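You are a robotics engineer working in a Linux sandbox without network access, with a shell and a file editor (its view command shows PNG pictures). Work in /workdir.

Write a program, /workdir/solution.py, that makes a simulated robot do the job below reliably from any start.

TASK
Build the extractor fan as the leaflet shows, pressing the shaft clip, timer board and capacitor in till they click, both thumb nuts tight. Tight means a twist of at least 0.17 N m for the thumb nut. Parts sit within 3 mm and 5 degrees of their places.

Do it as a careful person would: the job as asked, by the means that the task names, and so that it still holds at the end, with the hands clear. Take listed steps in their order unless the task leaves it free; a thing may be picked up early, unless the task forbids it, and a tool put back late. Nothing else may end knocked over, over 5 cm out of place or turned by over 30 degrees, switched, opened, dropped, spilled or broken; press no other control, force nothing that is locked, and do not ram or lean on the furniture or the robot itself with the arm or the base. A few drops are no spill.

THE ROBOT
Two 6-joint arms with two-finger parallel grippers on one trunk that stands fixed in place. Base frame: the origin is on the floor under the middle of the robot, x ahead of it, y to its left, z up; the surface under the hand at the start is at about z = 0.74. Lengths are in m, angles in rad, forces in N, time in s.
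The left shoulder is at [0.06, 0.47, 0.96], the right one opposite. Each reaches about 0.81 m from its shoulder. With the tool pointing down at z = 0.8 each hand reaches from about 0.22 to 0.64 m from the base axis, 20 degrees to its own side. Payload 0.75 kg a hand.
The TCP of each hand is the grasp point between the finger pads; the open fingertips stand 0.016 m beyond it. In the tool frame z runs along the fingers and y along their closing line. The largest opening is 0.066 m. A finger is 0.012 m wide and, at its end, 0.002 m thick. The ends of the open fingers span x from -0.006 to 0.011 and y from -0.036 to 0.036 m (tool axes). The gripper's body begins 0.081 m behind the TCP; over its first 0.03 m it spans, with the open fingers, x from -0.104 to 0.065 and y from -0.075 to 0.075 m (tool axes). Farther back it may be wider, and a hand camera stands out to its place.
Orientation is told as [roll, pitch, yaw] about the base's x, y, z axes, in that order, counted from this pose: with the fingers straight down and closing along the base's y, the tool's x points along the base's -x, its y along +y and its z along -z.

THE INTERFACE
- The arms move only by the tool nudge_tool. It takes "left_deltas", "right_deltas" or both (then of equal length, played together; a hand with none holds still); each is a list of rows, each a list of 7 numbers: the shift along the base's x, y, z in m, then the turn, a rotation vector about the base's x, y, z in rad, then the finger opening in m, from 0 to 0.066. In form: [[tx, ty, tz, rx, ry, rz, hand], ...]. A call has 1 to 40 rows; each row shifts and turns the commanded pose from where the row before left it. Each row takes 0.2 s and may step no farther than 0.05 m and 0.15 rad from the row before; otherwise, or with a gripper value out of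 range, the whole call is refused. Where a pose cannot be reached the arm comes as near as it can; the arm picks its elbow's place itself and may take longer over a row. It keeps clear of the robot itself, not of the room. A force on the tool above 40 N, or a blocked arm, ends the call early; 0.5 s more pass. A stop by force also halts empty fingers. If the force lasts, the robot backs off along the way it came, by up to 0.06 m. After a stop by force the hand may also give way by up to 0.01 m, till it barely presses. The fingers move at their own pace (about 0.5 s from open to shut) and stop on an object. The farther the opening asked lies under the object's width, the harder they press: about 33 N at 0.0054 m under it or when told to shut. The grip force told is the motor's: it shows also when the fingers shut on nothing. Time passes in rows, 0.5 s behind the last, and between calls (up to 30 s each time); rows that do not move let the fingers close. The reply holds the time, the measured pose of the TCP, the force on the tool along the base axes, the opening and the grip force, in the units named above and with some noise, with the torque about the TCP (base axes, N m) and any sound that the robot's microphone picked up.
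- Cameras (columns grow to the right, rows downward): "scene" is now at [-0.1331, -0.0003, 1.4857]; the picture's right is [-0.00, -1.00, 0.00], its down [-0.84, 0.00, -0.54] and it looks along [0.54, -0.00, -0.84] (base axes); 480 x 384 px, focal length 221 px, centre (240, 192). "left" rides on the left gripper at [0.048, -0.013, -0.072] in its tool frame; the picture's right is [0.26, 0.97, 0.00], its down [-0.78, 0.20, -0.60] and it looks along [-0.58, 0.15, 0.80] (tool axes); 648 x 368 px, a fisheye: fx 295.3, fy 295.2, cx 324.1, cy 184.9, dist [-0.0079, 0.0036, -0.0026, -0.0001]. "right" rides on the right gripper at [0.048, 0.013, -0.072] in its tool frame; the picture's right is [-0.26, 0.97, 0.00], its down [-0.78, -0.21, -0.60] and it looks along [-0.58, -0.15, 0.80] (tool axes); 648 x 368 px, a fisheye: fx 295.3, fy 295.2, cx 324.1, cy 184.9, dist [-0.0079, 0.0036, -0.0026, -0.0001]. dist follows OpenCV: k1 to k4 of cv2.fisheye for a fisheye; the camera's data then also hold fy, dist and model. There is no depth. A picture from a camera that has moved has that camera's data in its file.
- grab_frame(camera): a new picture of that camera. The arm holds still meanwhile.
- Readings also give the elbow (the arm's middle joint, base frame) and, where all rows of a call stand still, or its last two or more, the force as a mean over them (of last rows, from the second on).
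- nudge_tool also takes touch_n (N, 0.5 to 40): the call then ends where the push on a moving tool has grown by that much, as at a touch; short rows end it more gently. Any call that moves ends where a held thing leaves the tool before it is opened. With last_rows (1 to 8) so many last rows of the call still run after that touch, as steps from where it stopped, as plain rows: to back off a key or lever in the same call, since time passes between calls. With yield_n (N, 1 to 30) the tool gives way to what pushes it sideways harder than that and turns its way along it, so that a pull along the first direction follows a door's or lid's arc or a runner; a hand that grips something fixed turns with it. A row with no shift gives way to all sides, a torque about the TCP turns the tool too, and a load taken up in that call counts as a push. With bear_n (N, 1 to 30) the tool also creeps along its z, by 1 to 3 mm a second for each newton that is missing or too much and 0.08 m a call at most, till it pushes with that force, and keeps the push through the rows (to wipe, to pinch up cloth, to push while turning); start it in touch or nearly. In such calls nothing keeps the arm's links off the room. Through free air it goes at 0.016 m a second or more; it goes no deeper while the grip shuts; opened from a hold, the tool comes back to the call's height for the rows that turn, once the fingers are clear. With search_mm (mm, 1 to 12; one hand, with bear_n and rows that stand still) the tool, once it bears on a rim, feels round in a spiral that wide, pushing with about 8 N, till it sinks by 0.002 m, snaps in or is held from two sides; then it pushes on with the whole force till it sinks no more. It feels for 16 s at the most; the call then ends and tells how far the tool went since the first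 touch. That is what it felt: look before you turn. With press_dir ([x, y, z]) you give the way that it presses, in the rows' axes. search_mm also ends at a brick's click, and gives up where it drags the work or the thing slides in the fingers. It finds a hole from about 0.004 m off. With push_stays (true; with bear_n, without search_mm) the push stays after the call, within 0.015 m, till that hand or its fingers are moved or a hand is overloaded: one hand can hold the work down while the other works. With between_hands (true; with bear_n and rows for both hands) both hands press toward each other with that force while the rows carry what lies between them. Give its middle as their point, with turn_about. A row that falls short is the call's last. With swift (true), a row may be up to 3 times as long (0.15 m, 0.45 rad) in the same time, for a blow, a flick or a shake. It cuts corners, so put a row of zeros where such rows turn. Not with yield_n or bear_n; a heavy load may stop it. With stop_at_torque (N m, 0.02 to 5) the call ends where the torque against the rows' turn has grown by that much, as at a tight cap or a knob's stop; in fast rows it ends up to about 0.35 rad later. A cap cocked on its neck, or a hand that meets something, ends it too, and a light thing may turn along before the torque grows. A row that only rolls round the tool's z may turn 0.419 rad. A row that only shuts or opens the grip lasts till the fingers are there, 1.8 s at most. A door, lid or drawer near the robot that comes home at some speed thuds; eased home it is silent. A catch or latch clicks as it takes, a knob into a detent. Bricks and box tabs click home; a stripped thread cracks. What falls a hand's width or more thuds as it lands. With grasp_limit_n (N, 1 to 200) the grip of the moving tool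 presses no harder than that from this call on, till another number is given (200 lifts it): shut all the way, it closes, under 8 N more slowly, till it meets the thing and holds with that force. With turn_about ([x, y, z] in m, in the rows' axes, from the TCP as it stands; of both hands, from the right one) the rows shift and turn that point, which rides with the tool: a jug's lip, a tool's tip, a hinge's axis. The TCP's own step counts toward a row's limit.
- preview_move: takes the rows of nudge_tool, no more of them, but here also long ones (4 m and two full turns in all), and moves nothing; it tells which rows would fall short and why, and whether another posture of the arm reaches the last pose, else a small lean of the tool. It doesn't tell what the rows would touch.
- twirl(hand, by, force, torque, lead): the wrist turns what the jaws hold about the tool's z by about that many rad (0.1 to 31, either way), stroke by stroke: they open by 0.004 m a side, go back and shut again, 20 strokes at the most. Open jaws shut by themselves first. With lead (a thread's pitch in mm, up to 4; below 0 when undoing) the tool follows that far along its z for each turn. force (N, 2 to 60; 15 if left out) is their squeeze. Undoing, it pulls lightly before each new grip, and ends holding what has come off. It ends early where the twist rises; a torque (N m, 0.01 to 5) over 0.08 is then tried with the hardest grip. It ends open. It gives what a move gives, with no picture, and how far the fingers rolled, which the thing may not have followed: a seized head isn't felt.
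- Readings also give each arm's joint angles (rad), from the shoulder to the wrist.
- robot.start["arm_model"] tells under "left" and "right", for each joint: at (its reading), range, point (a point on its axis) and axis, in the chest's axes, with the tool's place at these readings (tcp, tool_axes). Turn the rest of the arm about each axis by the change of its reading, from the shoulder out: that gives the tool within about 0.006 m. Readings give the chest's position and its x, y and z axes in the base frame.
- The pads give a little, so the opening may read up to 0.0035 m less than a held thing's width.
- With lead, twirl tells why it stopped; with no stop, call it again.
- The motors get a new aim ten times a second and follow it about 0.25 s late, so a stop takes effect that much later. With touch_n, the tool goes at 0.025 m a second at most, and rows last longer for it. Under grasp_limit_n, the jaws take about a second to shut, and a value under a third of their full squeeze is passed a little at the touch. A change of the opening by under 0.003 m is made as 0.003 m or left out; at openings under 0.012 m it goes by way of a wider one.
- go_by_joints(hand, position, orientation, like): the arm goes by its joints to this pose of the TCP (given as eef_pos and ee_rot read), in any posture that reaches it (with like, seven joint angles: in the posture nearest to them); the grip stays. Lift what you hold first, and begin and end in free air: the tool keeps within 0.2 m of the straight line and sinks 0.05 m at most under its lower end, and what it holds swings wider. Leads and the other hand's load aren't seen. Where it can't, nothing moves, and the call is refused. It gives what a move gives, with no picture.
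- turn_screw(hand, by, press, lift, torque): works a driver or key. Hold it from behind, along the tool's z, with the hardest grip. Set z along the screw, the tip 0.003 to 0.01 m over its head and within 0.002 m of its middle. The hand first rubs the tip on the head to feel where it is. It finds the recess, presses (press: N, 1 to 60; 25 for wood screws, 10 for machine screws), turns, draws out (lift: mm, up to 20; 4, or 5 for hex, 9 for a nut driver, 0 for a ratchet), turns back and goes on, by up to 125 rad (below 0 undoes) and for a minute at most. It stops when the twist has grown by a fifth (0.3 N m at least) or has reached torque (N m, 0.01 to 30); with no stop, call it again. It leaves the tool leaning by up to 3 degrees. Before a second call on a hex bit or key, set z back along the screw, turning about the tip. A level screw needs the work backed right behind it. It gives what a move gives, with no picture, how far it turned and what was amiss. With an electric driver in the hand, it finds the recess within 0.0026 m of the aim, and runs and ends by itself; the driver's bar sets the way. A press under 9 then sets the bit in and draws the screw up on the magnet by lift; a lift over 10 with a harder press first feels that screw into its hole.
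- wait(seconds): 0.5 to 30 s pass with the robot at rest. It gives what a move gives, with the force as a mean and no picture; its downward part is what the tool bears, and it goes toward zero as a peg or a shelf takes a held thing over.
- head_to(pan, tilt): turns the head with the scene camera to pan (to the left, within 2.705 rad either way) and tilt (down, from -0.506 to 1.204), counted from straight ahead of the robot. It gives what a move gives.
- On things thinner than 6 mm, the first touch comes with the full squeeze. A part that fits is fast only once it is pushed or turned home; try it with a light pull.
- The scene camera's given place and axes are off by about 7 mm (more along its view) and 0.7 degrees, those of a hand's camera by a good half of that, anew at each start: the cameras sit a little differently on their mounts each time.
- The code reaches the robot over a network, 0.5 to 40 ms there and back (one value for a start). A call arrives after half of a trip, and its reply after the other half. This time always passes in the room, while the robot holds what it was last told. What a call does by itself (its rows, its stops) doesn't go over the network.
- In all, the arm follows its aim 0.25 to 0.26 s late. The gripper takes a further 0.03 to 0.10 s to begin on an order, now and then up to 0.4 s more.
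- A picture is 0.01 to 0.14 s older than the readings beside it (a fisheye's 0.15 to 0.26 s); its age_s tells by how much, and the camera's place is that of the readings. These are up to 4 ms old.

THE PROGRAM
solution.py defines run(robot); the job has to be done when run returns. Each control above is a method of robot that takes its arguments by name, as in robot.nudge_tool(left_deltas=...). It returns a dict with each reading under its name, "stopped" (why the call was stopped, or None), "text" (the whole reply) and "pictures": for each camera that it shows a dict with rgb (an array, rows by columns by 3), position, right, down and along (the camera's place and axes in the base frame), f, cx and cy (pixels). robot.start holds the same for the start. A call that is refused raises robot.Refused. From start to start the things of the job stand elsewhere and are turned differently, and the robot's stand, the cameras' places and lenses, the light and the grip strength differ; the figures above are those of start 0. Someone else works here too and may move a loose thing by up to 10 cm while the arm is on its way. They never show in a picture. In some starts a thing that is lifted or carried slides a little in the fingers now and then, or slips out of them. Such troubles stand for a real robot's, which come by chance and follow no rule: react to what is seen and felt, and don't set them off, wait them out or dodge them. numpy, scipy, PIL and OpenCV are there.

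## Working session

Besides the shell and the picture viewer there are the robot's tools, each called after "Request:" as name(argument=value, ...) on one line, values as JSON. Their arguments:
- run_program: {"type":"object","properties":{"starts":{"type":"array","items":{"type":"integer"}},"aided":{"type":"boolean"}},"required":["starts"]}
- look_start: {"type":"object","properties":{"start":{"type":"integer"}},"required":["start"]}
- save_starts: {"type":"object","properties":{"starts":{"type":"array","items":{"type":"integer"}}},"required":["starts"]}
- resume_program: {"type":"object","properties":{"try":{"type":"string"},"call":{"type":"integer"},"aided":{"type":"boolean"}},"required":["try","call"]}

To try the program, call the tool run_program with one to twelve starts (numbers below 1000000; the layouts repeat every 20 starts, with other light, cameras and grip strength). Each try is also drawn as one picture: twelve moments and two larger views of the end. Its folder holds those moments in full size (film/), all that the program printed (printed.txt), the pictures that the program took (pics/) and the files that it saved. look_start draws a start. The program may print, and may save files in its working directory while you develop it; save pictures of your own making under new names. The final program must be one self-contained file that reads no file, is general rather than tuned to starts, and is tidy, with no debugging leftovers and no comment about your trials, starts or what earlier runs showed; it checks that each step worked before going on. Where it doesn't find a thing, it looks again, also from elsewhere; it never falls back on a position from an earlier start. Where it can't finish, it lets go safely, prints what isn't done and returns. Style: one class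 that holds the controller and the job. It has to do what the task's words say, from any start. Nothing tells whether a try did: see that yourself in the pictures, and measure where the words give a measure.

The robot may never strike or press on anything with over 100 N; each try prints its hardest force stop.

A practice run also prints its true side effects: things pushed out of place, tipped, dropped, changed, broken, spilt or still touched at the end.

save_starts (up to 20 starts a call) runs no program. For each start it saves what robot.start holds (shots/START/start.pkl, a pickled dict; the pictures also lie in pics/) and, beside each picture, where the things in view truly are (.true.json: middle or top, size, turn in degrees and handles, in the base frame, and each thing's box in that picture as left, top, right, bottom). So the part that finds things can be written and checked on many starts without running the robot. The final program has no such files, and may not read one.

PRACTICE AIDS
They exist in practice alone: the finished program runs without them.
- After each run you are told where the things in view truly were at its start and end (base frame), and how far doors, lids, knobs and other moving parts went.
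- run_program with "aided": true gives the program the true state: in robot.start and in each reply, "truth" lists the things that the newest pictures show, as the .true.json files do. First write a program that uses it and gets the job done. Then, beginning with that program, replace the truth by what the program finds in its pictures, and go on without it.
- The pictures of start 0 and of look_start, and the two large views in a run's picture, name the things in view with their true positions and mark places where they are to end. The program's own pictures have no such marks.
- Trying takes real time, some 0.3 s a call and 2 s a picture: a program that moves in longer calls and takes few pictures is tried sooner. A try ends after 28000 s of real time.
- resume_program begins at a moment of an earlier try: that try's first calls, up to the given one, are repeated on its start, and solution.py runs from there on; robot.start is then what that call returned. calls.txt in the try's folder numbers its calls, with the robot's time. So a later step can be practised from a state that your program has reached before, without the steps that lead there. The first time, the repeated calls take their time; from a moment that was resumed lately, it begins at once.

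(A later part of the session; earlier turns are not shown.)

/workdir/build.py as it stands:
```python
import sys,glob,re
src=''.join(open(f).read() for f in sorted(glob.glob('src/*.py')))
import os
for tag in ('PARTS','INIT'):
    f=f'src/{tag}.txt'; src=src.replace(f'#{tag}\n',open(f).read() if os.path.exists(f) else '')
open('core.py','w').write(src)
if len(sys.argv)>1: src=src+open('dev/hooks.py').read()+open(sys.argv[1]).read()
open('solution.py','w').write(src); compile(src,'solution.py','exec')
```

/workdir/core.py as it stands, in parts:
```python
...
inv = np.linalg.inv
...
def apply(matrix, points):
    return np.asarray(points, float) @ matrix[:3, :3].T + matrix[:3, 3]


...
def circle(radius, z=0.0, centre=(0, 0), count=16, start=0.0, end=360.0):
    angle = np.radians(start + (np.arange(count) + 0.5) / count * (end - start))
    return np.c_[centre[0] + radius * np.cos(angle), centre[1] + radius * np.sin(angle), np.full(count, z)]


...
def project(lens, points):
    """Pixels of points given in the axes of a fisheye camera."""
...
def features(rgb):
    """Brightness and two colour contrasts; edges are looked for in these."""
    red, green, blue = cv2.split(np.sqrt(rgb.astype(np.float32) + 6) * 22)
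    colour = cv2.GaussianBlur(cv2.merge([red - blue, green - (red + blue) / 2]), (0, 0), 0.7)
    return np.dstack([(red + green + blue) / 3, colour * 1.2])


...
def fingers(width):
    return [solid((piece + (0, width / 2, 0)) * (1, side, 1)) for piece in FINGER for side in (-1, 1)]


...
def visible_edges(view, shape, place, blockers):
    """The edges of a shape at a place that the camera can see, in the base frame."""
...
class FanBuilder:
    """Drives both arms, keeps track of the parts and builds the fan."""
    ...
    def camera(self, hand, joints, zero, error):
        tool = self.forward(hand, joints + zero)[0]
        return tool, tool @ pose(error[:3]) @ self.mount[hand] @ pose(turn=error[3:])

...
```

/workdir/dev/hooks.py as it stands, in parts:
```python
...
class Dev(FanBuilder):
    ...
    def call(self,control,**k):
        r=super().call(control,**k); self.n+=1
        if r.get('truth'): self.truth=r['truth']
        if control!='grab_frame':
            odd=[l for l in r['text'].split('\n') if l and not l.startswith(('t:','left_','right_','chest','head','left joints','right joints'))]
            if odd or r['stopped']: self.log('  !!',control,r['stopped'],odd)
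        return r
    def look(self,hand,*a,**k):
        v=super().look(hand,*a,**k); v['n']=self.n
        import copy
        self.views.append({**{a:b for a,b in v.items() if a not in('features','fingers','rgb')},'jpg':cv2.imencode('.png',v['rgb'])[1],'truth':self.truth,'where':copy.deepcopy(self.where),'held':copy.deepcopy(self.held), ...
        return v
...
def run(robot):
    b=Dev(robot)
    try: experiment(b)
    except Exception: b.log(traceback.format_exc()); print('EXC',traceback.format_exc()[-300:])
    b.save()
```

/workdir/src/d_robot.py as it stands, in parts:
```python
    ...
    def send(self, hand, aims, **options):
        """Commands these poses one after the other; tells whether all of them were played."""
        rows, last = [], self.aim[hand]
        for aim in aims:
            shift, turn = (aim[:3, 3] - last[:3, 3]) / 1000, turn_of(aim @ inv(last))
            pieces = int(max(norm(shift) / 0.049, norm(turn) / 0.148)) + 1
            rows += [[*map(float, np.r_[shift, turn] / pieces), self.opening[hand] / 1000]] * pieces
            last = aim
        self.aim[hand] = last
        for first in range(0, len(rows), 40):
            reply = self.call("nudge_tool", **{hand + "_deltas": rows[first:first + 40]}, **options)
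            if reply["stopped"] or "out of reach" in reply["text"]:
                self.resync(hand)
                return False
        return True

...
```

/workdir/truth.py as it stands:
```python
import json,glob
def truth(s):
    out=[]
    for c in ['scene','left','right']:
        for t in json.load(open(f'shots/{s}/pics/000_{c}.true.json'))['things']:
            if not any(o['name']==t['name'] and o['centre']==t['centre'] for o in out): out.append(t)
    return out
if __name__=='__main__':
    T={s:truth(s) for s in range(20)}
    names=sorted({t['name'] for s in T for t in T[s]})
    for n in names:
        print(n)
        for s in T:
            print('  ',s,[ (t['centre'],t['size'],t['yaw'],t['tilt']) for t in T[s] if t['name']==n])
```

Request:
run_program(starts=[16,12,19,1], aided=true)

```text
start 16: the program ran to its end; ended at 632 s after 464 calls; force stops 0; side effects: none; picture: runs/007_start16/film.png
truly, at the start (base frame, m): fan housing middle [0.354, 0.134, 0.782], turned 88.0 degrees; draught flap middle [0.433, -0.056, 0.781], turned -101.0 degrees; rubber motor mount middle [0.323, -0.045, 0.748], turned 155.0 degrees; fan motor middle [0.358, 0.362, 0.763], turned -85.0 degrees; blue impeller middle [0.345, 0.48, 0.75], turned 0.0 degrees; grey inlet ring middle [0.503, 0.365, 0.747], turned -22.0 degrees; round lint filter middle [0.468, -0.245, 0.747], turned 0.0 degrees; grille cover middle [0.609, -0.123, 0.76], turned 88.0 degrees; timer board middle [0.474, -0.064, 0.779], turned 169.0 degrees; capacitor middle [0.503, 0.101, 0.752], turned 170.0 degrees; thumb nut middle [0.514, 0.248, 0.747], turned 5.0 degrees; thumb nut middle [0.561, 0.155, 0.747], turned 56.0 degrees; small slotted holder middle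 [0.456, -0.061, 0.756], turned -101.0 degrees
truly, at the end (base frame, m): fan housing middle [0.354, 0.134, 0.782], turned 88.0 degrees; draught flap middle [0.433, -0.056, 0.781], turned -101.0 degrees; rubber motor mount middle [0.323, -0.045, 0.748], turned 155.0 degrees; fan motor middle [0.358, 0.362, 0.763], turned -85.0 degrees; blue impeller middle [0.345, 0.48, 0.75], turned 0.0 degrees; grey inlet ring middle [0.503, 0.365, 0.747], turned -22.0 degrees; round lint filter middle [0.468, -0.245, 0.747], turned 0.0 degrees; grille cover middle [0.609, -0.123, 0.76], turned 88.0 degrees; timer board middle [0.474, -0.064, 0.779], turned 169.0 degrees; capacitor middle [0.503, 0.101, 0.752], turned 170.0 degrees; thumb nut middle [0.514, 0.248, 0.747], turned 5.0 degrees; thumb nut middle [0.561, 0.155, 0.747], turned 56.0 degrees

start 12: the program ran to its end; ended at 656 s after 481 calls; force stops 0; side effects: none; picture: runs/007_start12/film.png
truly, at the start (base frame, m): fan housing middle [0.374, 0.075, 0.782], turned 102.0 degrees; draught flap middle [0.365, -0.104, 0.781], turned -87.0 degrees; rubber motor mount middle [0.471, 0.27, 0.748], turned -172.0 degrees; fan motor middle [0.522, 0.168, 0.763], turned -161.0 degrees; blue impeller middle [0.355, 0.378, 0.75], turned 155.0 degrees; grey inlet ring middle [0.578, 0.362, 0.747], turned -7.0 degrees; round lint filter middle [0.338, -0.283, 0.747], turned -129.0 degrees; grille cover middle [0.51, -0.273, 0.76], turned -75.0 degrees; red shaft clip middle [0.543, -0.004, 0.746], turned -178.0 degrees; timer board middle [0.406, -0.102, 0.779], turned -177.0 degrees; capacitor middle [0.571, -0.113, 0.752], turned 86.0 degrees; thumb nut middle [0.408, 0.234, 0.747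], turned -38.0 degrees; thumb nut middle [0.609, 0.159, 0.747], turned 51.0 degrees; small slotted holder middle [0.388, -0.103, 0.756], turned -87.0 degrees
truly, at the end (base frame, m): fan housing middle [0.374, 0.075, 0.782], turned 102.0 degrees; draught flap middle [0.365, -0.104, 0.781], turned -87.0 degrees; rubber motor mount middle [0.471, 0.27, 0.748], turned -172.0 degrees; fan motor middle [0.522, 0.168, 0.763], turned -161.0 degrees; blue impeller middle [0.355, 0.378, 0.75], turned 155.0 degrees; grey inlet ring middle [0.578, 0.362, 0.747], turned -7.0 degrees; round lint filter middle [0.338, -0.283, 0.747], turned -129.0 degrees; grille cover middle [0.51, -0.273, 0.76], turned -75.0 degrees; red shaft clip middle [0.543, -0.004, 0.746], turned -178.0 degrees; timer board middle [0.406, -0.102, 0.779], turned -177.0 degrees; capacitor middle [0.571, -0.113, 0.752], turned 86.0 degrees; thumb nut middle [0.408, 0.234, 0.747], turned -38.0 degrees; thumb nut middle [0.609, 0.159, 0.747], turned 51.0 degrees; small slotted holder middle [0.388, -0.103, 0.756], turned -87.0 degrees

start 19: the program ran to its end; ended at 600 s after 449 calls; force stops 0; side effects: none; picture: runs/007_start19/film.png
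truly, at the start (base frame, m): fan housing middle [0.372, 0.162, 0.782], turned -90.0 degrees; draught flap middle [0.444, -0.008, 0.781], turned -112.0 degrees; rubber motor mount middle [0.512, 0.319, 0.748], turned -121.0 degrees; fan motor middle [0.361, 0.44, 0.763], turned 145.0 degrees; blue impeller middle [0.647, 0.681, 0.75], turned -175.0 degrees; grey inlet ring middle [0.586, 0.484, 0.747], turned -3.0 degrees; round lint filter middle [0.599, -0.28, 0.747], turned 102.0 degrees; grille cover middle [0.696, -0.102, 0.76], turned -84.0 degrees; red shaft clip middle [0.496, 0.135, 0.746], turned -77.0 degrees; timer board middle [0.483, -0.024, 0.779], turned 158.0 degrees; capacitor middle [0.342, -0.109, 0.752], turned 19.0 degrees; thumb nut middle [0.428, 0.313, 0.747], turned -152.0 degrees; small slotted holder middle [0.466, -0.017, 0.756], turned -112.0 degrees
truly, at the end (base frame, m): fan housing middle [0.372, 0.162, 0.782], turned -90.0 degrees; draught flap middle [0.444, -0.008, 0.781], turned -112.0 degrees; rubber motor mount middle [0.512, 0.319, 0.748], turned -121.0 degrees; fan motor middle [0.361, 0.44, 0.763], turned 145.0 degrees; blue impeller middle [0.647, 0.681, 0.75], turned -175.0 degrees; grey inlet ring middle [0.586, 0.484, 0.747], turned -3.0 degrees; round lint filter middle [0.599, -0.28, 0.747], turned 102.0 degrees; grille cover middle [0.696, -0.102, 0.76], turned -84.0 degrees; red shaft clip middle [0.496, 0.135, 0.746], turned -77.0 degrees; timer board middle [0.483, -0.024, 0.779], turned 158.0 degrees; capacitor middle [0.342, -0.109, 0.752], turned 19.0 degrees; thumb nut middle [0.428, 0.313, 0.747], turned -152.0 degrees; thumb nut middle [0.592, 0.133, 0.747], turned -107.0 degrees

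start 1: the program ran to its end; ended at 512 s after 371 calls; force stops 0; side effects: none; picture: runs/007_start1/film.png
truly, at the start (base frame, m): fan housing middle [0.401, 0.12, 0.782], turned -175.0 degrees; draught flap middle [0.393, -0.19, 0.781], turned -95.0 degrees; rubber motor mount middle [0.498, 0.346, 0.748], turned -124.0 degrees; fan motor middle [0.4, 0.259, 0.763], turned -134.0 degrees; blue impeller middle [0.552, 0.454, 0.75], turned 95.0 degrees; grey inlet ring middle [0.642, 0.314, 0.747], turned -145.0 degrees; round lint filter middle [0.374, -0.336, 0.747], turned 148.0 degrees; grille cover middle [0.719, -0.295, 0.76], turned 7.0 degrees; timer board middle [0.435, -0.194, 0.779], turned 175.0 degrees; capacitor middle [0.443, -0.021, 0.752], turned 121.0 degrees; thumb nut middle [0.618, -0.062, 0.747], turned -153.0 degrees; small slotted holder middle [0.416, -0.193, 0.756], turned -95.0 degrees
truly, at the end (base frame, m): fan housing middle [0.401, 0.12, 0.782], turned -175.0 degrees; draught flap middle [0.393, -0.19, 0.781], turned -95.0 degrees; rubber motor mount middle [0.498, 0.346, 0.748], turned -124.0 degrees; fan motor middle [0.4, 0.259, 0.763], turned -134.0 degrees; blue impeller middle [0.552, 0.454, 0.75], turned 95.0 degrees; grey inlet ring middle [0.642, 0.314, 0.747], turned -145.0 degrees; round lint filter middle [0.374, -0.336, 0.747], turned 148.0 degrees; grille cover middle [0.719, -0.295, 0.76], turned 7.0 degrees; timer board middle [0.435, -0.194, 0.779], turned 175.0 degrees; capacitor middle [0.443, -0.021, 0.752], turned 121.0 degrees; small slotted holder middle [0.416, -0.193, 0.756], turned -95.0 degrees; leaflet middle [0.856, 0.044, 0.873], turned -89.0 degrees
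truly, parts that move: oak table power points switch turns from -7 (shut) to 7 (open) degrees: -7 at the start, -7 to -7 on the way, -7 at the end
```

```bash
cd /workdir; for s in 16 12 19 1; do echo == $s; cut -c1-220 runs/007_start$s/out.txt; done
```

```text
== 16
[0 0s] [365.49 133.6 ]
[3 5s] left True [  0.     1.5    1.05 -39.28   2.24  -5.39] [ 0.06 -0.03  0.63] [-0.11  0.94  0.85] [366.35 137.27]
[5 8s] left True [ 12.75  29.15 -21.48 -24.29  -2.24  58.39] [ 3.43 -3.5  -2.62] [-8.81  6.6   4.14] [361.59 126.93]
[7 13s] left True [ -8.41  24.3  -31.58 -40.78  11.98  59.26] [-0.9  -2.74  2.44] [-0.11  2.96  1.56] [375.67 134.63]
[9 15s] left True [-53.36   4.36 -17.01 -54.4   32.39  17.39] [1.27 1.67 7.2 ] [ -3.36 -11.23  -9.5 ] [386.29 158.99]
[11 19s] left True [-31.22   0.23  -1.83 -52.19   7.51  33.24] [-0.96  0.94  4.97] [ 8.73 -4.17 -4.26] [380.64 150.96]
[13 25s] left True [-28.6   -1.24   3.72 -54.74   4.66  43.14] [-0.73  0.11  4.39] [ 6.01 -4.13 -4.24] [379.29 151.11]
[15 32s] left True [-36.38   0.77   1.   -53.21   5.94  44.44] [-0.47 -0.79  4.47] [ 5.16 -2.29 -2.63] [381.51 153.09]
[17 40s] left True [-45.53   3.77  -1.78 -52.91   7.26  47.78] [-0.44 -1.06  4.15] [ 3.58 -2.3  -2.64] [384.7  155.69]
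[20 49s] right False [-0. -0. -0.  0. -0.  0.] [ 0.  0. -0.] [ 0. -0.  0.] [384.7  155.69]
[22 51s] right True [  3.54   0.43  -0.64 -20.69  21.09  73.33] [-2.25 -1.69 -0.76] [ 2.75 -0.6   1.98] [366.31 137.7 ]
[24 56s] right True [  8.03   0.88  -3.89 -13.7   41.6   84.58] [3.92 3.87 0.86] [-8.21  2.17  3.  ] [356.79 129.14]
[26 59s] right True [  4.51   7.29  -1.59 -10.33  28.77  80.78] [ 2.72  4.82 -4.39] [-2.46 -3.48 -1.76] [358.54 130.7 ]
[28 62s] right True [  6.85  -0.18   8.5  -15.71  21.88  84.57] [ 2.22  5.57 -2.26] [-2.32 -7.   -4.59] [358.97 130.88]
[30 66s] right True [  5.1   -6.94  16.31 -14.48  22.93  74.9 ] [ 1.71  4.8  -0.67] [-1.81 -4.37 -2.68] [358.42 130.07]
[31 71s] [32.6  16.26  9.5  26.19 12.7  11.48 15.52 18.26 12.25 14.59  9.76 13.53 14.71]
[464 632s] rms [1.61 1.51 1.79 0.46 0.43 0.58 4.62] max [5.71 5.15 6.03 1.5  1.34 1.77 6.  ]
[464 632s] [[ -2.62  -1.55  15.82  -3.29 -21.72  -0.32]
 [  5.23  14.88   3.49   1.13   1.     4.82]] [[  4.9    6.    24.33  -0.82 -38.48   8.55]
 [  4.92  16.85   4.98   1.99   1.01   5.11]]
[464 632s] cpu 10.16
== 12
[0 0s] [385.25  77.39]
[3 6s] left True [  0.    -6.6   -4.28   0.35 -10.1    0.1 ] [-0.29  0.01 -2.37] [-0.87 -0.06 -0.02] [389.99  72.9 ]
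[5 8s] left True [  6.83   9.6  -10.53   9.14 -24.47  73.95] [ 3.76 -4.7  -5.92] [-13.54  11.46   7.72] [386.8   68.07]
[7 13s] left True [  1.49  21.4    0.06  -2.24 -42.94  94.21] [  3.21  -1.34 -14.48] [-8.2   4.99  1.23] [390.92  74.68]
[9 15s] left True [-5.68 -3.5  -8.1   1.07  1.   33.88] [ 4.15  1.05 -0.26] [-9.67  1.32 -0.72] [389.31  80.63]
[11 19s] left True [ 30.59   9.74 -12.53  -2.66 -13.22  47.59] [ 3.42  1.25 -5.39] [-2.99  1.31 -1.11] [378.02  67.38]
[13 25s] left True [ 33.33   0.63  -2.95  -4.32 -15.24  46.33] [ 3.18  1.37 -3.66] [-2.86  1.18 -1.19] [376.65  68.  ]
[15 32s] left True [ 27.84   2.41  -4.55  -3.68 -15.15  47.27] [ 3.06  0.91 -3.81] [-3.46  1.85 -0.54] [378.85  69.21]
[17 40s] left True [ 26.51   1.55  -2.78  -3.52 -16.04  48.81] [ 3.08  0.79 -3.8 ] [-4.47  2.56 -0.03] [379.3   69.98]
[20 48s] right True [-42.51  -2.41  -0.35  17.67  20.05  -7.29] [ 1.14 -1.2  -0.79] [0.09 0.95 1.04] [386.78  76.09]
[22 51s] right True [-32.04   2.21   0.72  16.64  29.03 -25.05] [-12.73 -12.71  -1.91] [-17.03   3.71   5.31] [397.12  84.9 ]
[24 56s] right True [-35.23  85.11  17.77  31.71 -90.02 -56.06] [ -1.93  -1.71 -54.46] [ -5.79 -15.1  -12.41] [394.93  82.34]
[26 59s] right False [-35.23  85.11  17.77  31.71 -90.02 -56.06] [ -1.93  -1.71 -54.46] [ -5.79 -15.1  -12.41] [394.93  82.34]
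[28 62s] right False [-35.23  85.11  17.77  31.71 -90.02 -56.06] [ -1.93  -1.71 -54.46] [ -5.79 -15.1  -12.41] [394.93  82.34]
[30 67s] right False [-35.23  85.11  17.77  31.71 -90.02 -56.06] [ -1.93  -1.71 -54.46] [ -5.79 -15.1  -12.41] [394.93  82.34]
[32 73s] right True [-32.73  64.46 -15.04  26.11 -16.2  -55.82] [ -0.61  -3.49 -32.01] [-18.85  -1.9   -1.83] [391.95  79.32]
[34 81s] right True [-36.24  72.27 -43.45  34.27   7.72 -74.39] [  0.88  -3.28 -28.17] [-18.14  -4.44  -4.18] [391.26  78.29]
[35 85s] [20.94 10.25 11.99 20.83 10.55 11.38 10.44 10.07 63.64 31.28 38.35 22.45 24.99]
[481 656s] rms [1.98 1.54 1.81 0.45 0.48 0.49 4.87] max [5.43 5.16 4.62 1.84 1.2  1.25 6.  ]
[481 656s] [[-11.91   7.23  22.19  -3.91 -41.83 -13.24]
 [  5.75  12.25   5.57   3.71   1.26   5.36]] [[  1.09  19.52  15.84  -3.72 -38.42  12.49]
 [  5.9   15.68   5.22   2.32   2.46   5.79]]
[481 656s] cpu 10.48
== 19
[0 0s] [360.5 162. ]
[3 5s] left True [ 0.   -1.27 -0.8  -5.46  9.79 -0.77] [-0.07  0.   -0.77] [0.16 0.22 0.19] [354.82 157.72]
[5 8s] left True [ 25.07  26.22 -11.93  26.18 -14.25 110.46] [10.89 -8.27 -5.13] [-21.63  18.45  12.44] [340.77 143.93]
[7 12s] left True [-42.37  41.1   35.51  -2.05 -54.71 422.23] [  2.55 -15.3  -22.89] [-21.41  12.54   2.47] [369.8  175.28]
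[9 15s] left False [-42.37  41.1   35.51  -2.05 -54.71 422.23] [  2.55 -15.3  -22.89] [-21.41  12.54   2.47] [369.8  175.28]
[11 18s] left False [-42.37  41.1   35.51  -2.05 -54.71 422.23] [  2.55 -15.3  -22.89] [-21.41  12.54   2.47] [369.8  175.28]
[13 25s] left False [-42.37  41.1   35.51  -2.05 -54.71 422.23] [  2.55 -15.3  -22.89] [-21.41  12.54   2.47] [369.8  175.28]
[15 32s] left True [-18.23  40.89  56.65   6.41 -86.67 248.83] [  1.31 -10.2  -28.71] [-12.38  12.97   6.03] [358.62 168.57]
[17 39s] left True [  8.99  42.56  50.28   8.29 -80.71 174.48] [  0.32  -7.4  -27.78] [-12.68  12.85   7.16] [351.15 160.75]
[20 48s] right True [-60.46  -3.98  -1.    34.01   1.88 -94.04] [ 3.12 -1.98 -0.81] [-1.81  3.24  0.76] [357.33 167.01]
[22 51s] right True [ -55.6     1.23    2.06   30.36   -2.69 -130.39] [ -9.59 -13.99  -1.01] [-13.39   6.81   5.38] [367.36 177.49]
[24 55s] right True [ -71.67   27.7     5.65   44.99  -53.84 -310.21] [  2.85  -8.16 -13.  ] [ -9.81  -9.61 -12.71] [358.45 173.43]
[26 58s] right False [ -71.67   27.7     5.65   44.99  -53.84 -310.21] [  2.85  -8.16 -13.  ] [ -9.81  -9.61 -12.71] [358.45 173.43]
[28 61s] right False [ -71.67   27.7     5.65   44.99  -53.84 -310.21] [  2.85  -8.16 -13.  ] [ -9.81  -9.61 -12.71] [358.45 173.43]
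[30 65s] right False [ -71.67   27.7     5.65   44.99  -53.84 -310.21] [  2.85  -8.16 -13.  ] [ -9.81  -9.61 -12.71] [358.45 173.43]
[31 70s] [31.47 27.8  32.23 22.88 22.33 40.47 22.78 35.73]
[449 600s] rms [1.73 1.44 1.89 0.56 0.37 0.82 4.93] max [5.06 4.45 8.03 1.73 1.08 2.91 6.  ]
[449 600s] [[ -6.54   0.01  18.72   0.69 -32.78  -4.37]
 [  5.65  11.7    6.69   2.44   2.     6.56]] [[ -4.32   9.47  27.32   2.23 -44.6    2.66]
 [  5.78  14.2    7.26   1.97   2.02   5.62]]
[449 600s] cpu 8.56
== 1
[0 0s] [400.   131.46]
[3 5s] left True [  0.    -5.28  -3.25 -27.18  15.53  -4.11] [-0.22  0.06 -2.41] [-0.13  0.73  0.66] [402.01 133.09]
[5 7s] left True [  9.59  10.21 -15.41  -8.9   12.49  42.72] [ 4.75 -3.63 -4.61] [-8.67  9.67  6.83] [394.71 126.32]
[7 12s] left True [ -2.93  14.41 -10.2  -20.67   6.08  51.2 ] [ 1.94 -2.31 -7.79] [-3.92  7.23  4.57] [402.62 133.93]
[9 15s] left True [-44.92   1.19  -7.81 -32.12  22.89   5.74] [ 2.71  1.56 -2.57] [-2.88 -3.12 -3.27] [415.74 153.86]
[11 18s] left True [-49.66  -2.55   4.9  -29.96   0.85  20.79] [ 0.2   1.26 -4.72] [11.09  1.35 -0.05] [418.58 154.32]
[13 24s] left True [-16.62  -2.25   6.88 -31.58  -1.19  28.77] [ 0.15  0.54 -5.29] [10.43  2.12  0.55] [407.88 142.87]
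[15 31s] left True [-21.73  -0.77   5.37 -30.92  -0.41  29.17] [ 0.26  0.16 -5.42] [9.65 2.61 1.03] [409.41 144.34]
[17 39s] left True [-28.74   0.87   4.63 -30.87   0.16  27.37] [ 0.48  0.4  -5.86] [8.45 1.72 0.31] [411.56 146.95]
[20 48s] right False [ 0. -0.  0. -0.  0. -0.] [-0. -0.  0.] [0. 0. 0.] [411.56 146.95]
[22 50s] right True [ 22.78   0.69  -0.66 -42.29   1.09  74.19] [-2.47 -1.15 -0.36] [ 2.6  -1.62  1.04] [398.13 132.85]
[24 55s] right True [ 26.28  -1.72  -9.84 -44.93  37.72  68.88] [ 0.73 -0.59  3.5 ] [-14.26   3.69   4.98] [391.69 126.51]
[26 58s] right True [ 21.54  11.78  -3.2  -41.35  16.79  60.47] [ 0.06  0.44 -7.37] [-10.16  -2.35  -0.19] [393.37 127.88]
[28 60s] right True [ 22.02   4.52   7.53 -43.23   7.49  60.45] [-0.42  0.79 -5.59] [-8.69 -4.74 -2.14] [393.87 128.2 ]
[30 65s] right True [ 19.68  -7.02  19.39 -44.84  12.51  42.63] [-0.62 -0.13 -2.62] [-11.18  -0.67   0.69] [392.81 126.31]
[31 70s] [22.23 13.08 14.71 23.66  9.33  5.67  9.41 13.42 16.73 17.14 13.88 12.99 17.76]
[371 512s] rms [2.08 1.11 1.68 0.52 0.38 0.6  4.66] max [6.57 3.79 4.72 1.4  1.06 3.09 6.  ]
[371 512s] [[ -3.7  -12.72   4.08  14.58 -19.45 -18.38]
 [  4.53  17.79   4.71   2.34   1.     3.86]] [[  1.87   0.06  34.23  -6.27 -46.77  10.77]
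 [  5.56  12.74   6.19   2.17   2.27   7.01]]
[371 512s] cpu 8.91
```

```bash
cd /workdir && cat t7.py; cat t5.py; cat lib0.py | head -60
```

```text
from lib0 import *
from vis0 import *
np.set_printoptions(precision=1,suppress=True,linewidth=200)
def feats(K,q):
    p,R,J,P=K.fk(q,True)
    m=[(P[1]*.5+P[2]*.5,1.3),(P[2]*.5+P[4]*.5,1.1),(P[4],0.4),(P[5]*.6+p*.4,0.9)]
    first=[1,2,3,5]
    tau=np.array([sum(J[3:,i]@np.cross(c-P[i],[0,0,-9.81*w]) for (c,w),f in zip(m,first) if f>=i) for i in range(6)])
    return tau
for s in (16,12,17):
  d=pickle.load(open(f'shots/{s}/start.pkl','rb'))
  C=pickle.load(open(f'cal{s}.pkl','rb'))
  for h in('left','right'):
    K=Kin(d,h); D=[]
    for o in C[30:]:
        if o['h']!=h: continue
        r=o['read']; p=np.array(r[h+'_eef_pos']);R=rpy2R(r[h+'_ee_rot'])
        q,_=K.ik(p,R,np.array(r[h+'_joint angles'])[[0,1,3,4,5,6]]); Rc,c=camof(o['pic'])
        D.append((q,R.T@Rc,R.T@(c-p),o,feats(K,q)))
    Rm=Rot.from_matrix([x[1] for x in D]).mean().as_matrix(); tm=np.mean([x[2] for x in D],0)
    if s==16: print(h,'mount',tm*1000,np.std([x[2] for x in D],0)*1000,np.round(Rm,4).tolist())
    for mode in ('off','off+grav','off+scale','all'):
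        def res(x):
            out=[]
            for q,_,_,o,tau in D:
                dq=x[:6]+(x[15:21]*tau if mode in('off+grav','all') else 0)+(x[21:27]*(q-D[0][0]) if mode in('off+scale','all') else 0)
                p,R,_=K.fk(q+dq); Rc=R@rod(x[6:9])@Rm; c=p+R@(tm+x[9:12])
                RH=rod([0,0,x[14]])@o['RH']; Rt=RH@o['cam'][0]; ct=RH@o['cam'][1]/1000+o['tH']+[x[12],x[13],0]
                Q=Rt@Rc.T; out.append(np.r_[(ct+Q@(p-c)-p)*1000,Rot.from_matrix(Q).as_rotvec()*150])
            return np.r_[np.ravel(out),x[:6]/0.05*.2,x[6:9]/0.007*.2,x[9:12]/0.003*.2,x[12:14]/0.0004*.2,x[14]/0.005*.2,x[15:]/0.03*.2]
        r=least_squares(res,np.zeros(27)); e=r.fun[:6*len(D)].reshape(-1,6); x=r.x*1000
        print(s,h[0],mode,'rms %.2f %.2f'%(np.sqrt((e[:,:3]**2).mean()),np.sqrt((e[:,3:]**2).mean())/150*57.3),'dq',x[:6],'cam',x[6:9],x[9:12],x[15:21] if 'grav' in mode or mode=='all' else '',x[21:] if 'scale' in mode or mode=='all' else '')
import sys,io,contextlib
from hfit import *
from truth import truth
from scipy.optimize import minimize
_,par=pickle.load(open('cams2.pkl','rb'))
EE=model(par); X=np.vstack([EE['rim'][::2],EE['lip'][::2],EE['cup'][::3]])[:,:3]
def fmask(im):
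    d=(cv2.GaussianBlur(im,(0,0),1.5).max(2)<85).astype(np.uint8); d=cv2.morphologyEx(d,cv2.MORPH_OPEN,np.ones((3,3)))
    n,l=cv2.connectedComponents(d); k=np.unique(l[-10]); m=np.isin(l,k[k>0]).astype(np.uint8)
    return cv2.dilate(m,np.ones((9,9))).astype(np.float32)
rng=np.random.default_rng(0)
for s in map(int,sys.argv[1:]):
    T=[t for t in truth(s) if t['name']=='fan housing'][0]; RH=rod([0,0,np.radians(T['yaw'])]); tH=np.r_[T['centre'][:2],0.74]-RH[:,1]*0.0115
    out=[]
    for k,p,l,t in pics(f'runs/005_start{s}'):
        R,c=camof(p); R=RH.T@R; c=RH.T@(c-tH)*1000; tcp=RH.T@(np.array(l[k+'_eef_pos'])-tH)*1000
        g=p['rgb'].min(2).astype(np.float32); th=cv2.morphologyEx(g,cv2.MORPH_TOPHAT,cv2.getStructuringElement(2,(11,11)))
        def cam(x): Q=rod(x[:3]*0.05); return Q@R,tcp+Q@(c-tcp)+x[3:]*5
        def f(x,im):
            uv=proj(cam(x),X); ok=(uv[:,0]>0)&(uv[:,0]<647)&(uv[:,1]>0)&(uv[:,1]<367)
            return -(samp(im,uv)*ok).mean()+0.05*x@x
        b3=cv2.GaussianBlur(th,(0,0),3);b1=cv2.GaussianBlur(th,(0,0),1.2)
        c0=rng.normal(size=(2000,6)); sc=[f(x,b3) for x in c0]
        res=[minimize(f,minimize(f,c0[i],args=(b3,),method='Powell').x,args=(b1,),method='Powell') for i in np.argsort(sc)[:4]]
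        r=min(res,key=lambda r:r.fun)
        G=p['rgb'].mean(2).astype(np.float32); m=fmask(p['rgb'])
        with contextlib.redirect_stdout(io.StringIO()): cm=bundle([G],[m],[cam(r.x)],par,[])[0]
        E=np.vstack([EE['rim'],EE['lip']]); u,n,w=measure(G,m,cm,E,3); res=np.abs(((u-proj(cm,E[:,:3]))*n).sum(1))
        out.append(dict(h=k,read=l,pic={a:b for a,b in p.items() if a!='rgb'},cam=cm,RH=RH,tH=tH,q=((res<0.5)&(w>0)).sum()/max(1,(w>0).sum()),n=(w>0).sum()))
    pickle.dump(out,open(f'cal{s}.pkl','wb')); print(s,np.round([o['q'] for o in out],1))
import numpy as np, cv2, pickle, time
from scipy.spatial.transform import Rotation as Rot
np.set_printoptions(precision=4,suppress=True,linewidth=200)
R0=np.diag([-1.,1.,-1.])
def rpy2R(r): return Rot.from_euler('xyz',r).as_matrix()@R0
class B:
    def __init__(s,robot):
        s.r=robot; s.last=robot.start; s.log=[]
        s.cmd={h:[s.pos(h),s.R(h)] for h in('left','right')}
        s.w={h:0.066 for h in('left','right')}
    def pos(s,h): return np.array(s.last[h+'_eef_pos'])
    def R(s,h): return rpy2R(s.last[h+'_ee_rot'])
    def rec(s,r,tag=''):
        s.last={**s.last,**r}
        s.log.append((tag,{k:v for k,v in r.items()},{h:[x.copy() for x in s.cmd[h]] for h in s.cmd}))
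        return r
    def go(s,h,p,R=None,w=None,step=0.04,still=0,**k):
        p0,Ra=s.cmd[h]
        if R is None: R=Ra
        if w is not None: s.w[h]=w
        d=np.array(p)-p0; rv=Rot.from_matrix(R@Ra.T).as_rotvec()
        n=int(max(1,np.ceil(np.linalg.norm(d)/step),np.ceil(np.linalg.norm(rv)/0.13)))
        rows=[list(d/n)+list(rv/n)+[s.w[h]]]*n+[[0]*6+[s.w[h]]]*still
        s.cmd[h]=[np.array(p,float),R]
        r=s.rec(s.r.nudge_tool(**{h+'_deltas':rows},**k),'go')
        print('go',h,np.array(p),'err',(s.pos(h)-p)*1000,np.degrees(Rot.from_matrix(s.R(h)@R.T).as_rotvec()),'F',r[h+'_ft_force'],r['stopped'],list(r['pictures']))
        return r
    def pic(s,c):
        r=s.rec(s.r.grab_frame(camera=c),'pic'); return r['pictures'][c]
    def save(s): pickle.dump(s.log,open('log.pkl','wb'))
class Kin:
    def __init__(s,start,h):
        m=start['arm_model'][h]; I=[0,1,3,4,5,6]
        C=np.array(start['chest axes']).T; c=np.array(start['chest position'])
        s.at=np.array(m['at'])[I]; s.rng=np.array(m['range'])[I]
        s.pt=np.array(m['point'])[I]@C.T+c; s.ax=np.array(m['axis'])[I]@C.T
        s.ax/=np.linalg.norm(s.ax,axis=1)[:,None]
        s.tcp=C@np.array(m['tcp'])+c; s.Rt=Rot.from_matrix(C@np.array(m['tool_axes']).T).as_matrix()
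    def fk(s,q,full=False):
        R=np.eye(3); t=np.zeros(3); P=[];A=[]
        for i in range(6):
            p=R@s.pt[i]+t; a=R@s.ax[i]; P.append(p);A.append(a)
            Q=cv2.Rodrigues(a*(q[i]-s.at[i]))[0]
            R=Q@R; t=Q@(t-p)+p
        p=R@s.tcp+t; P=np.array(P);A=np.array(A)
        J=np.vstack([np.cross(A,p-P).T,A.T])
        if full: return p,R@s.Rt,J,P
        return p,R@s.Rt,J
    def ik(s,p,R,q0=None):
        q=s.at.copy() if q0 is None else np.array(q0)
        for it in range(80):
            pp,RR,J=s.fk(q)
            e=np.r_[p-pp,cv2.Rodrigues(R@RR.T)[0].ravel()*0.2]; J=J*np.array([1,1,1,.2,.2,.2])[:,None]
            if np.linalg.norm(e)<1e-5: break
            dq=J.T@np.linalg.solve(J@J.T+1e-4*np.eye(6),e)
            dq*=min(1,0.3/np.abs(dq).max())
            q=np.clip(q+dq,s.rng[:,0]+.01,s.rng[:,1]-.01)
        return q,np.linalg.norm(e)
def toolR(az,tilt,spin=0.0):
    """tool leaning outward by tilt toward azimuth az; yaw = az+spin"""
```

```bash
cd /workdir && ls runs/007_start16/pics | head -8; cat runs/007_start16/pics/$(ls runs/007_start16/pics | grep json | sed -n 5p); echo; head -12 runs/007_start16/calls.txt | cut -c1-200
cat > dv.py <<'E'
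"dev helpers for offline work"
import pickle,sys,json,glob,cv2,numpy as np
from core import *
import core
np.set_printoptions(precision=2,suppress=True,linewidth=200)
class FakeRobot:
    def __init__(s,start): s.start=pickle.load(open(f'shots/{start%20}/start.pkl','rb'))
def load(run):
    d=pickle.load(open(f'runs/{run}/views.pkl','rb'))
    b=FanBuilder(FakeRobot(int(run.split('start')[1])))
    b.chain=d['chain']; b.mount=d['mount']; b.zero=d['zero']; b.mount_error=d['merr']
    for v in d['views']:
        v['rgb']=cv2.imdecode(v['jpg'],1); v['fingers']=fingers(v['width'])
    return b,d['views']
def feat(v):
    if 'features' not in v: v['features']=features(v['rgb'])
    return v
def overlay(v,items,scale=2,crop=None,blockers=()):
    im=cv2.resize(v['rgb'][...,::-1],None,fx=scale,fy=scale,interpolation=cv2.INTER_CUBIC)
    allp=[]
    for k,(shape,place) in enumerate(items):
        e=visible_edges(v,shape,place,blockers)
        p=project(v['lens'],apply(inv(v['camera']),e[:,:3])); allp.append(p)
        for u in (p+0.5)*scale-0.5: cv2.circle(im,(int(u[0]*16),int(u[1]*16)),12,[(0,0,255),(0,255,0),(255,0,255)][k%3],-1,cv2.LINE_AA,4)
    if crop is not None:
        c=np.vstack(allp).mean(0)*scale if crop is not None and len(np.vstack(allp)) else np.array([324,184])*scale
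        im=cv2.getRectSubPix(im,(crop[0],crop[1]),(float(c[0]),float(c[1])))
    return im[::-1,::-1]
def montage(ims,cols,name='pics/m.png'):
    h=max(i.shape[0] for i in ims); w=max(i.shape[1] for i in ims)
    rows=(len(ims)+cols-1)//cols; M=np.zeros((rows*h,cols*w,3),np.uint8)
    for k,i in enumerate(ims): M[k//cols*h:k//cols*h+i.shape[0],k%cols*w:k%cols*w+i.shape[1]]=i
    cv2.imwrite(name,M)
E
cat > t9.py <<'E'
from dv import *
b,V=load('007_start16')
js=sorted(f for f in glob.glob('runs/007_start16/pics/*.json') if 'true' not in f)
print(len(js),len(V),js[:5])
js=[j for j in js if not j.split('/')[-1].startswith('000')]
for v,j in list(zip(V,js))[:20]:
    p=json.load(open(j)); h=v['hand']
    C=b.camera(h,v['joints'],np.zeros(6),np.zeros(6))[1]
    R=np.transpose([p[k] for k in('right','down','along')])
    print(h,j[-16:],np.array(p['position'])*1000-C[:3,3],Rotation.from_matrix(R@C[:3,:3].T).as_rotvec()*1000,p.get('age_s'))
E
python3 t9.py
```

```text
000_left.json
000_left.png
000_right.json
000_right.png
000_scene.json
000_scene.png
004_left.json
004_left.png
{"position": [0.2966, 0.1121, 0.9552], "right": [-0.3446, 0.9386, -0.0144], "down": [0.7701, 0.2914, 0.5674], "along": [0.5367, 0.1845, -0.8233], "f": 295.3, "cx": 324.1, "cy": 184.9, "fy": 295.2, "dist": [-0.0079, 0.0036, -0.0026, -0.0001], "model": "fisheye", "age_s": 0.208}
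1 3.4 s nudge_tool
2 5.3 s nudge_tool
3 5.3 s grab_frame
4 8.0 s nudge_tool
5 8.0 s grab_frame
6 12.6 s nudge_tool
7 12.6 s grab_frame
8 15.3 s nudge_tool
9 15.3 s grab_frame
10 18.9 s nudge_tool
11 18.9 s grab_frame
12 25.0 s nudge_tool
71 68 ['runs/007_start16/pics/000_left.json', 'runs/007_start16/pics/000_right.json', 'runs/007_start16/pics/000_scene.json', 'runs/007_start16/pics/004_left.json', 'runs/007_start16/pics/006_left.json']
left cs/004_left.json [ 0.43  0.14 -0.13] [-1.73  0.78 -2.32] 0.201
left cs/006_left.json [0.27 0.17 0.13] [ 0.18 -0.38 -1.03] 0.208
left cs/009_left.json [ 0.23 -0.4   0.51] [-2.46  1.32 -1.31] 0.194
left cs/011_left.json [0.13 0.23 0.54] [-2.44 -0.07 -1.47] 0.218
left cs/014_left.json [0.38 0.46 0.2 ] [-0.56 -0.4  -1.46] 0.196
left cs/017_left.json [-0.09 -0.18  0.31] [-3.88  0.87  0.98] 0.205
left cs/020_left.json [-0.04  0.46  0.37] [ 1.05  0.66 -0.95] 0.187
left cs/023_left.json [-0.01 -0.59  0.34] [-1.25  4.49 -2.15] 0.198
right s/027_right.json [0.33 0.12 0.1 ] [ 1.11  1.2  -0.91] 0.213
right s/029_right.json [0.1  0.31 0.26] [ 1.03  2.82 -0.99] 0.207
right s/032_right.json [ 0.41 -0.1   0.06] [ 0.91  1.32 -1.75] 0.193
right s/034_right.json [ 0.36 -0.19  0.15] [2.41 2.47 0.5 ] 0.19
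right s/037_right.json [-0.06  0.16  0.12] [2.43 4.59 0.15] 0.217
right s/039_right.json [ 0.06 -0.42  0.06] [ 1.52  2.49 -0.3 ] 0.197
left cs/043_left.json [ 0.38 -0.09  0.27] [ 0.15  0.18 -0.87] 0.198
right s/047_right.json [ 0.48 -0.08  0.25] [ 0.87  2.12 -2.37] 0.201
right s/059_right.json [ 0.26 -0.22  0.32] [ 1.69  2.07 -0.49] 0.197
right s/071_right.json [ 0.22  0.33 -0.07] [0.42 4.42 0.87] 0.214
right s/078_right.json [ 0.19 -0.35  0.19] [2.07 1.33 0.38] 0.194
right s/084_right.json [-0.11  0.25 -0.05] [-0.05  4.11 -0.82] 0.2
```

```bash
cd /workdir && python3 - <<'E'
import re
s=open('src/d_robot.py').read()
s=s.replace("""        self.aim[hand] = last
        for first""","""        self.aim[hand] = last
        rows += [[0.0] * 6 + [self.opening[hand] / 1000]] * 2
        for first""")
open('src/d_robot.py','w').write(s)
s=open('dev/hooks.py').read()
s=s.replace("        if r.get('truth')","        if control=='grab_frame': self.pic={a:b for a,b in r['pictures'][k['camera']].items() if a!='rgb'}\n        if r.get('truth')")
s=s.replace("v['n']=self.n","v['n']=self.n; v['pic']=self.pic; v['read']={a:b for a,b in self.reading.items() if a.startswith(hand)}")
open('dev/hooks.py','w').write(s)
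E
python3 build.py dev/e1.py
```

```text
(no output)
```

Request:
run_program(starts=[16,12,19], aided=true)

```text
start 16: the program ran to its end; ended at 844 s after 514 calls; force stops 0; side effects: none; picture: runs/008_start16/film.png
truly, at the start (base frame, m): fan housing middle [0.354, 0.134, 0.782], turned 88.0 degrees; draught flap middle [0.433, -0.056, 0.781], turned -101.0 degrees; rubber motor mount middle [0.323, -0.045, 0.748], turned 155.0 degrees; fan motor middle [0.358, 0.362, 0.763], turned -85.0 degrees; blue impeller middle [0.345, 0.48, 0.75], turned 0.0 degrees; grey inlet ring middle [0.503, 0.365, 0.747], turned -22.0 degrees; round lint filter middle [0.468, -0.245, 0.747], turned 0.0 degrees; grille cover middle [0.609, -0.123, 0.76], turned 88.0 degrees; timer board middle [0.474, -0.064, 0.779], turned 169.0 degrees; capacitor middle [0.503, 0.101, 0.752], turned 170.0 degrees; thumb nut middle [0.514, 0.248, 0.747], turned 5.0 degrees; thumb nut middle [0.561, 0.155, 0.747], turned 56.0 degrees; small slotted holder middle [0.456, -0.061, 0.756], turned -101.0 degrees
truly, at the end (base frame, m): fan housing middle [0.354, 0.134, 0.782], turned 88.0 degrees; draught flap middle [0.433, -0.056, 0.781], turned -101.0 degrees; rubber motor mount middle [0.323, -0.045, 0.748], turned 155.0 degrees; fan motor middle [0.358, 0.362, 0.763], turned -85.0 degrees; blue impeller middle [0.406, 0.481, 0.75], turned 0.0 degrees; grey inlet ring middle [0.503, 0.365, 0.747], turned -22.0 degrees; round lint filter middle [0.468, -0.245, 0.747], turned 0.0 degrees; grille cover middle [0.609, -0.123, 0.76], turned 88.0 degrees; timer board middle [0.474, -0.064, 0.779], turned 169.0 degrees; capacitor middle [0.503, 0.101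, 0.752], turned 170.0 degrees; thumb nut middle [0.514, 0.248, 0.747], turned 5.0 degrees; thumb nut middle [0.561, 0.155, 0.747], turned 56.0 degrees

start 12: the program ran to its end; ended at 804 s after 467 calls; force stops 0; side effects: none; picture: runs/008_start12/film.png
truly, at the start (base frame, m): fan housing middle [0.374, 0.075, 0.782], turned 102.0 degrees; draught flap middle [0.365, -0.104, 0.781], turned -87.0 degrees; rubber motor mount middle [0.471, 0.27, 0.748], turned -172.0 degrees; fan motor middle [0.522, 0.168, 0.763], turned -161.0 degrees; blue impeller middle [0.355, 0.378, 0.75], turned 155.0 degrees; grey inlet ring middle [0.578, 0.362, 0.747], turned -7.0 degrees; round lint filter middle [0.338, -0.283, 0.747], turned -129.0 degrees; grille cover middle [0.51, -0.273, 0.76], turned -75.0 degrees; red shaft clip middle [0.543, -0.004, 0.746], turned -178.0 degrees; timer board middle [0.406, -0.102, 0.779], turned -177.0 degrees; capacitor middle [0.571, -0.113, 0.752], turned 86.0 degrees; thumb nut middle [0.408, 0.234, 0.747], turned -38.0 degrees; thumb nut middle [0.609, 0.159, 0.747], turned 51.0 degrees; small slotted holder middle [0.388, -0.103, 0.756], turned -87.0 degrees
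truly, at the end (base frame, m): fan housing middle [0.374, 0.075, 0.782], turned 102.0 degrees; draught flap middle [0.365, -0.104, 0.781], turned -87.0 degrees; rubber motor mount middle [0.471, 0.27, 0.748], turned -172.0 degrees; fan motor middle [0.522, 0.168, 0.763], turned -161.0 degrees; blue impeller middle [0.355, 0.378, 0.75], turned 155.0 degrees; grey inlet ring middle [0.578, 0.362, 0.747], turned -7.0 degrees; round lint filter middle [0.338, -0.283, 0.747], turned -129.0 degrees; grille cover middle [0.51, -0.273, 0.76], turned -75.0 degrees; red shaft clip middle [0.543, -0.004, 0.746], turned -178.0 degrees; timer board middle [0.406, -0.102, 0.779], turned -177.0 degrees; capacitor middle [0.571, -0.113, 0.752], turned 86.0 degrees; thumb nut middle [0.408, 0.234, 0.747], turned -38.0 degrees; thumb nut middle [0.609, 0.159, 0.747], turned 51.0 degrees; small slotted holder middle [0.388, -0.103, 0.756], turned -87.0 degrees

start 19: the program ran to its end; ended at 727 s after 427 calls; force stops 0; side effects: none; picture: runs/008_start19/film.png
truly, at the start (base frame, m): fan housing middle [0.372, 0.162, 0.782], turned -90.0 degrees; draught flap middle [0.444, -0.008, 0.781], turned -112.0 degrees; rubber motor mount middle [0.512, 0.319, 0.748], turned -121.0 degrees; fan motor middle [0.361, 0.44, 0.763], turned 145.0 degrees; blue impeller middle [0.647, 0.681, 0.75], turned -175.0 degrees; grey inlet ring middle [0.586, 0.484, 0.747], turned -3.0 degrees; round lint filter middle [0.599, -0.28, 0.747], turned 102.0 degrees; grille cover middle [0.696, -0.102, 0.76], turned -84.0 degrees; red shaft clip middle [0.496, 0.135, 0.746], turned -77.0 degrees; timer board middle [0.483, -0.024, 0.779], turned 158.0 degrees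; capacitor middle [0.342, -0.109, 0.752], turned 19.0 degrees; thumb nut middle [0.428, 0.313, 0.747], turned -152.0 degrees; small slotted holder middle [0.466, -0.017, 0.756], turned -112.0 degrees
truly, at the end (base frame, m): fan housing middle [0.372, 0.162, 0.782], turned -90.0 degrees; draught flap middle [0.444, -0.008, 0.781], turned -112.0 degrees; rubber motor mount middle [0.512, 0.319, 0.748], turned -121.0 degrees; fan motor middle [0.361, 0.44, 0.763], turned 145.0 degrees; blue impeller middle [0.647, 0.681, 0.75], turned -175.0 degrees; grey inlet ring middle [0.586, 0.484, 0.747], turned -3.0 degrees; round lint filter middle [0.599, -0.28, 0.747], turned 102.0 degrees; grille cover middle [0.696, -0.102, 0.76], turned -84.0 degrees; red shaft clip middle [0.496, 0.135, 0.746], turned -77.0 degrees; timer board middle [0.483, -0.024, 0.779], turned 158.0 degrees; capacitor middle [0.342, -0.109, 0.752], turned 19.0 degrees; thumb nut middle [0.428, 0.313, 0.747], turned -152.0 degrees; thumb nut middle [0.592, 0.133, 0.747], turned -107.0 degrees
```

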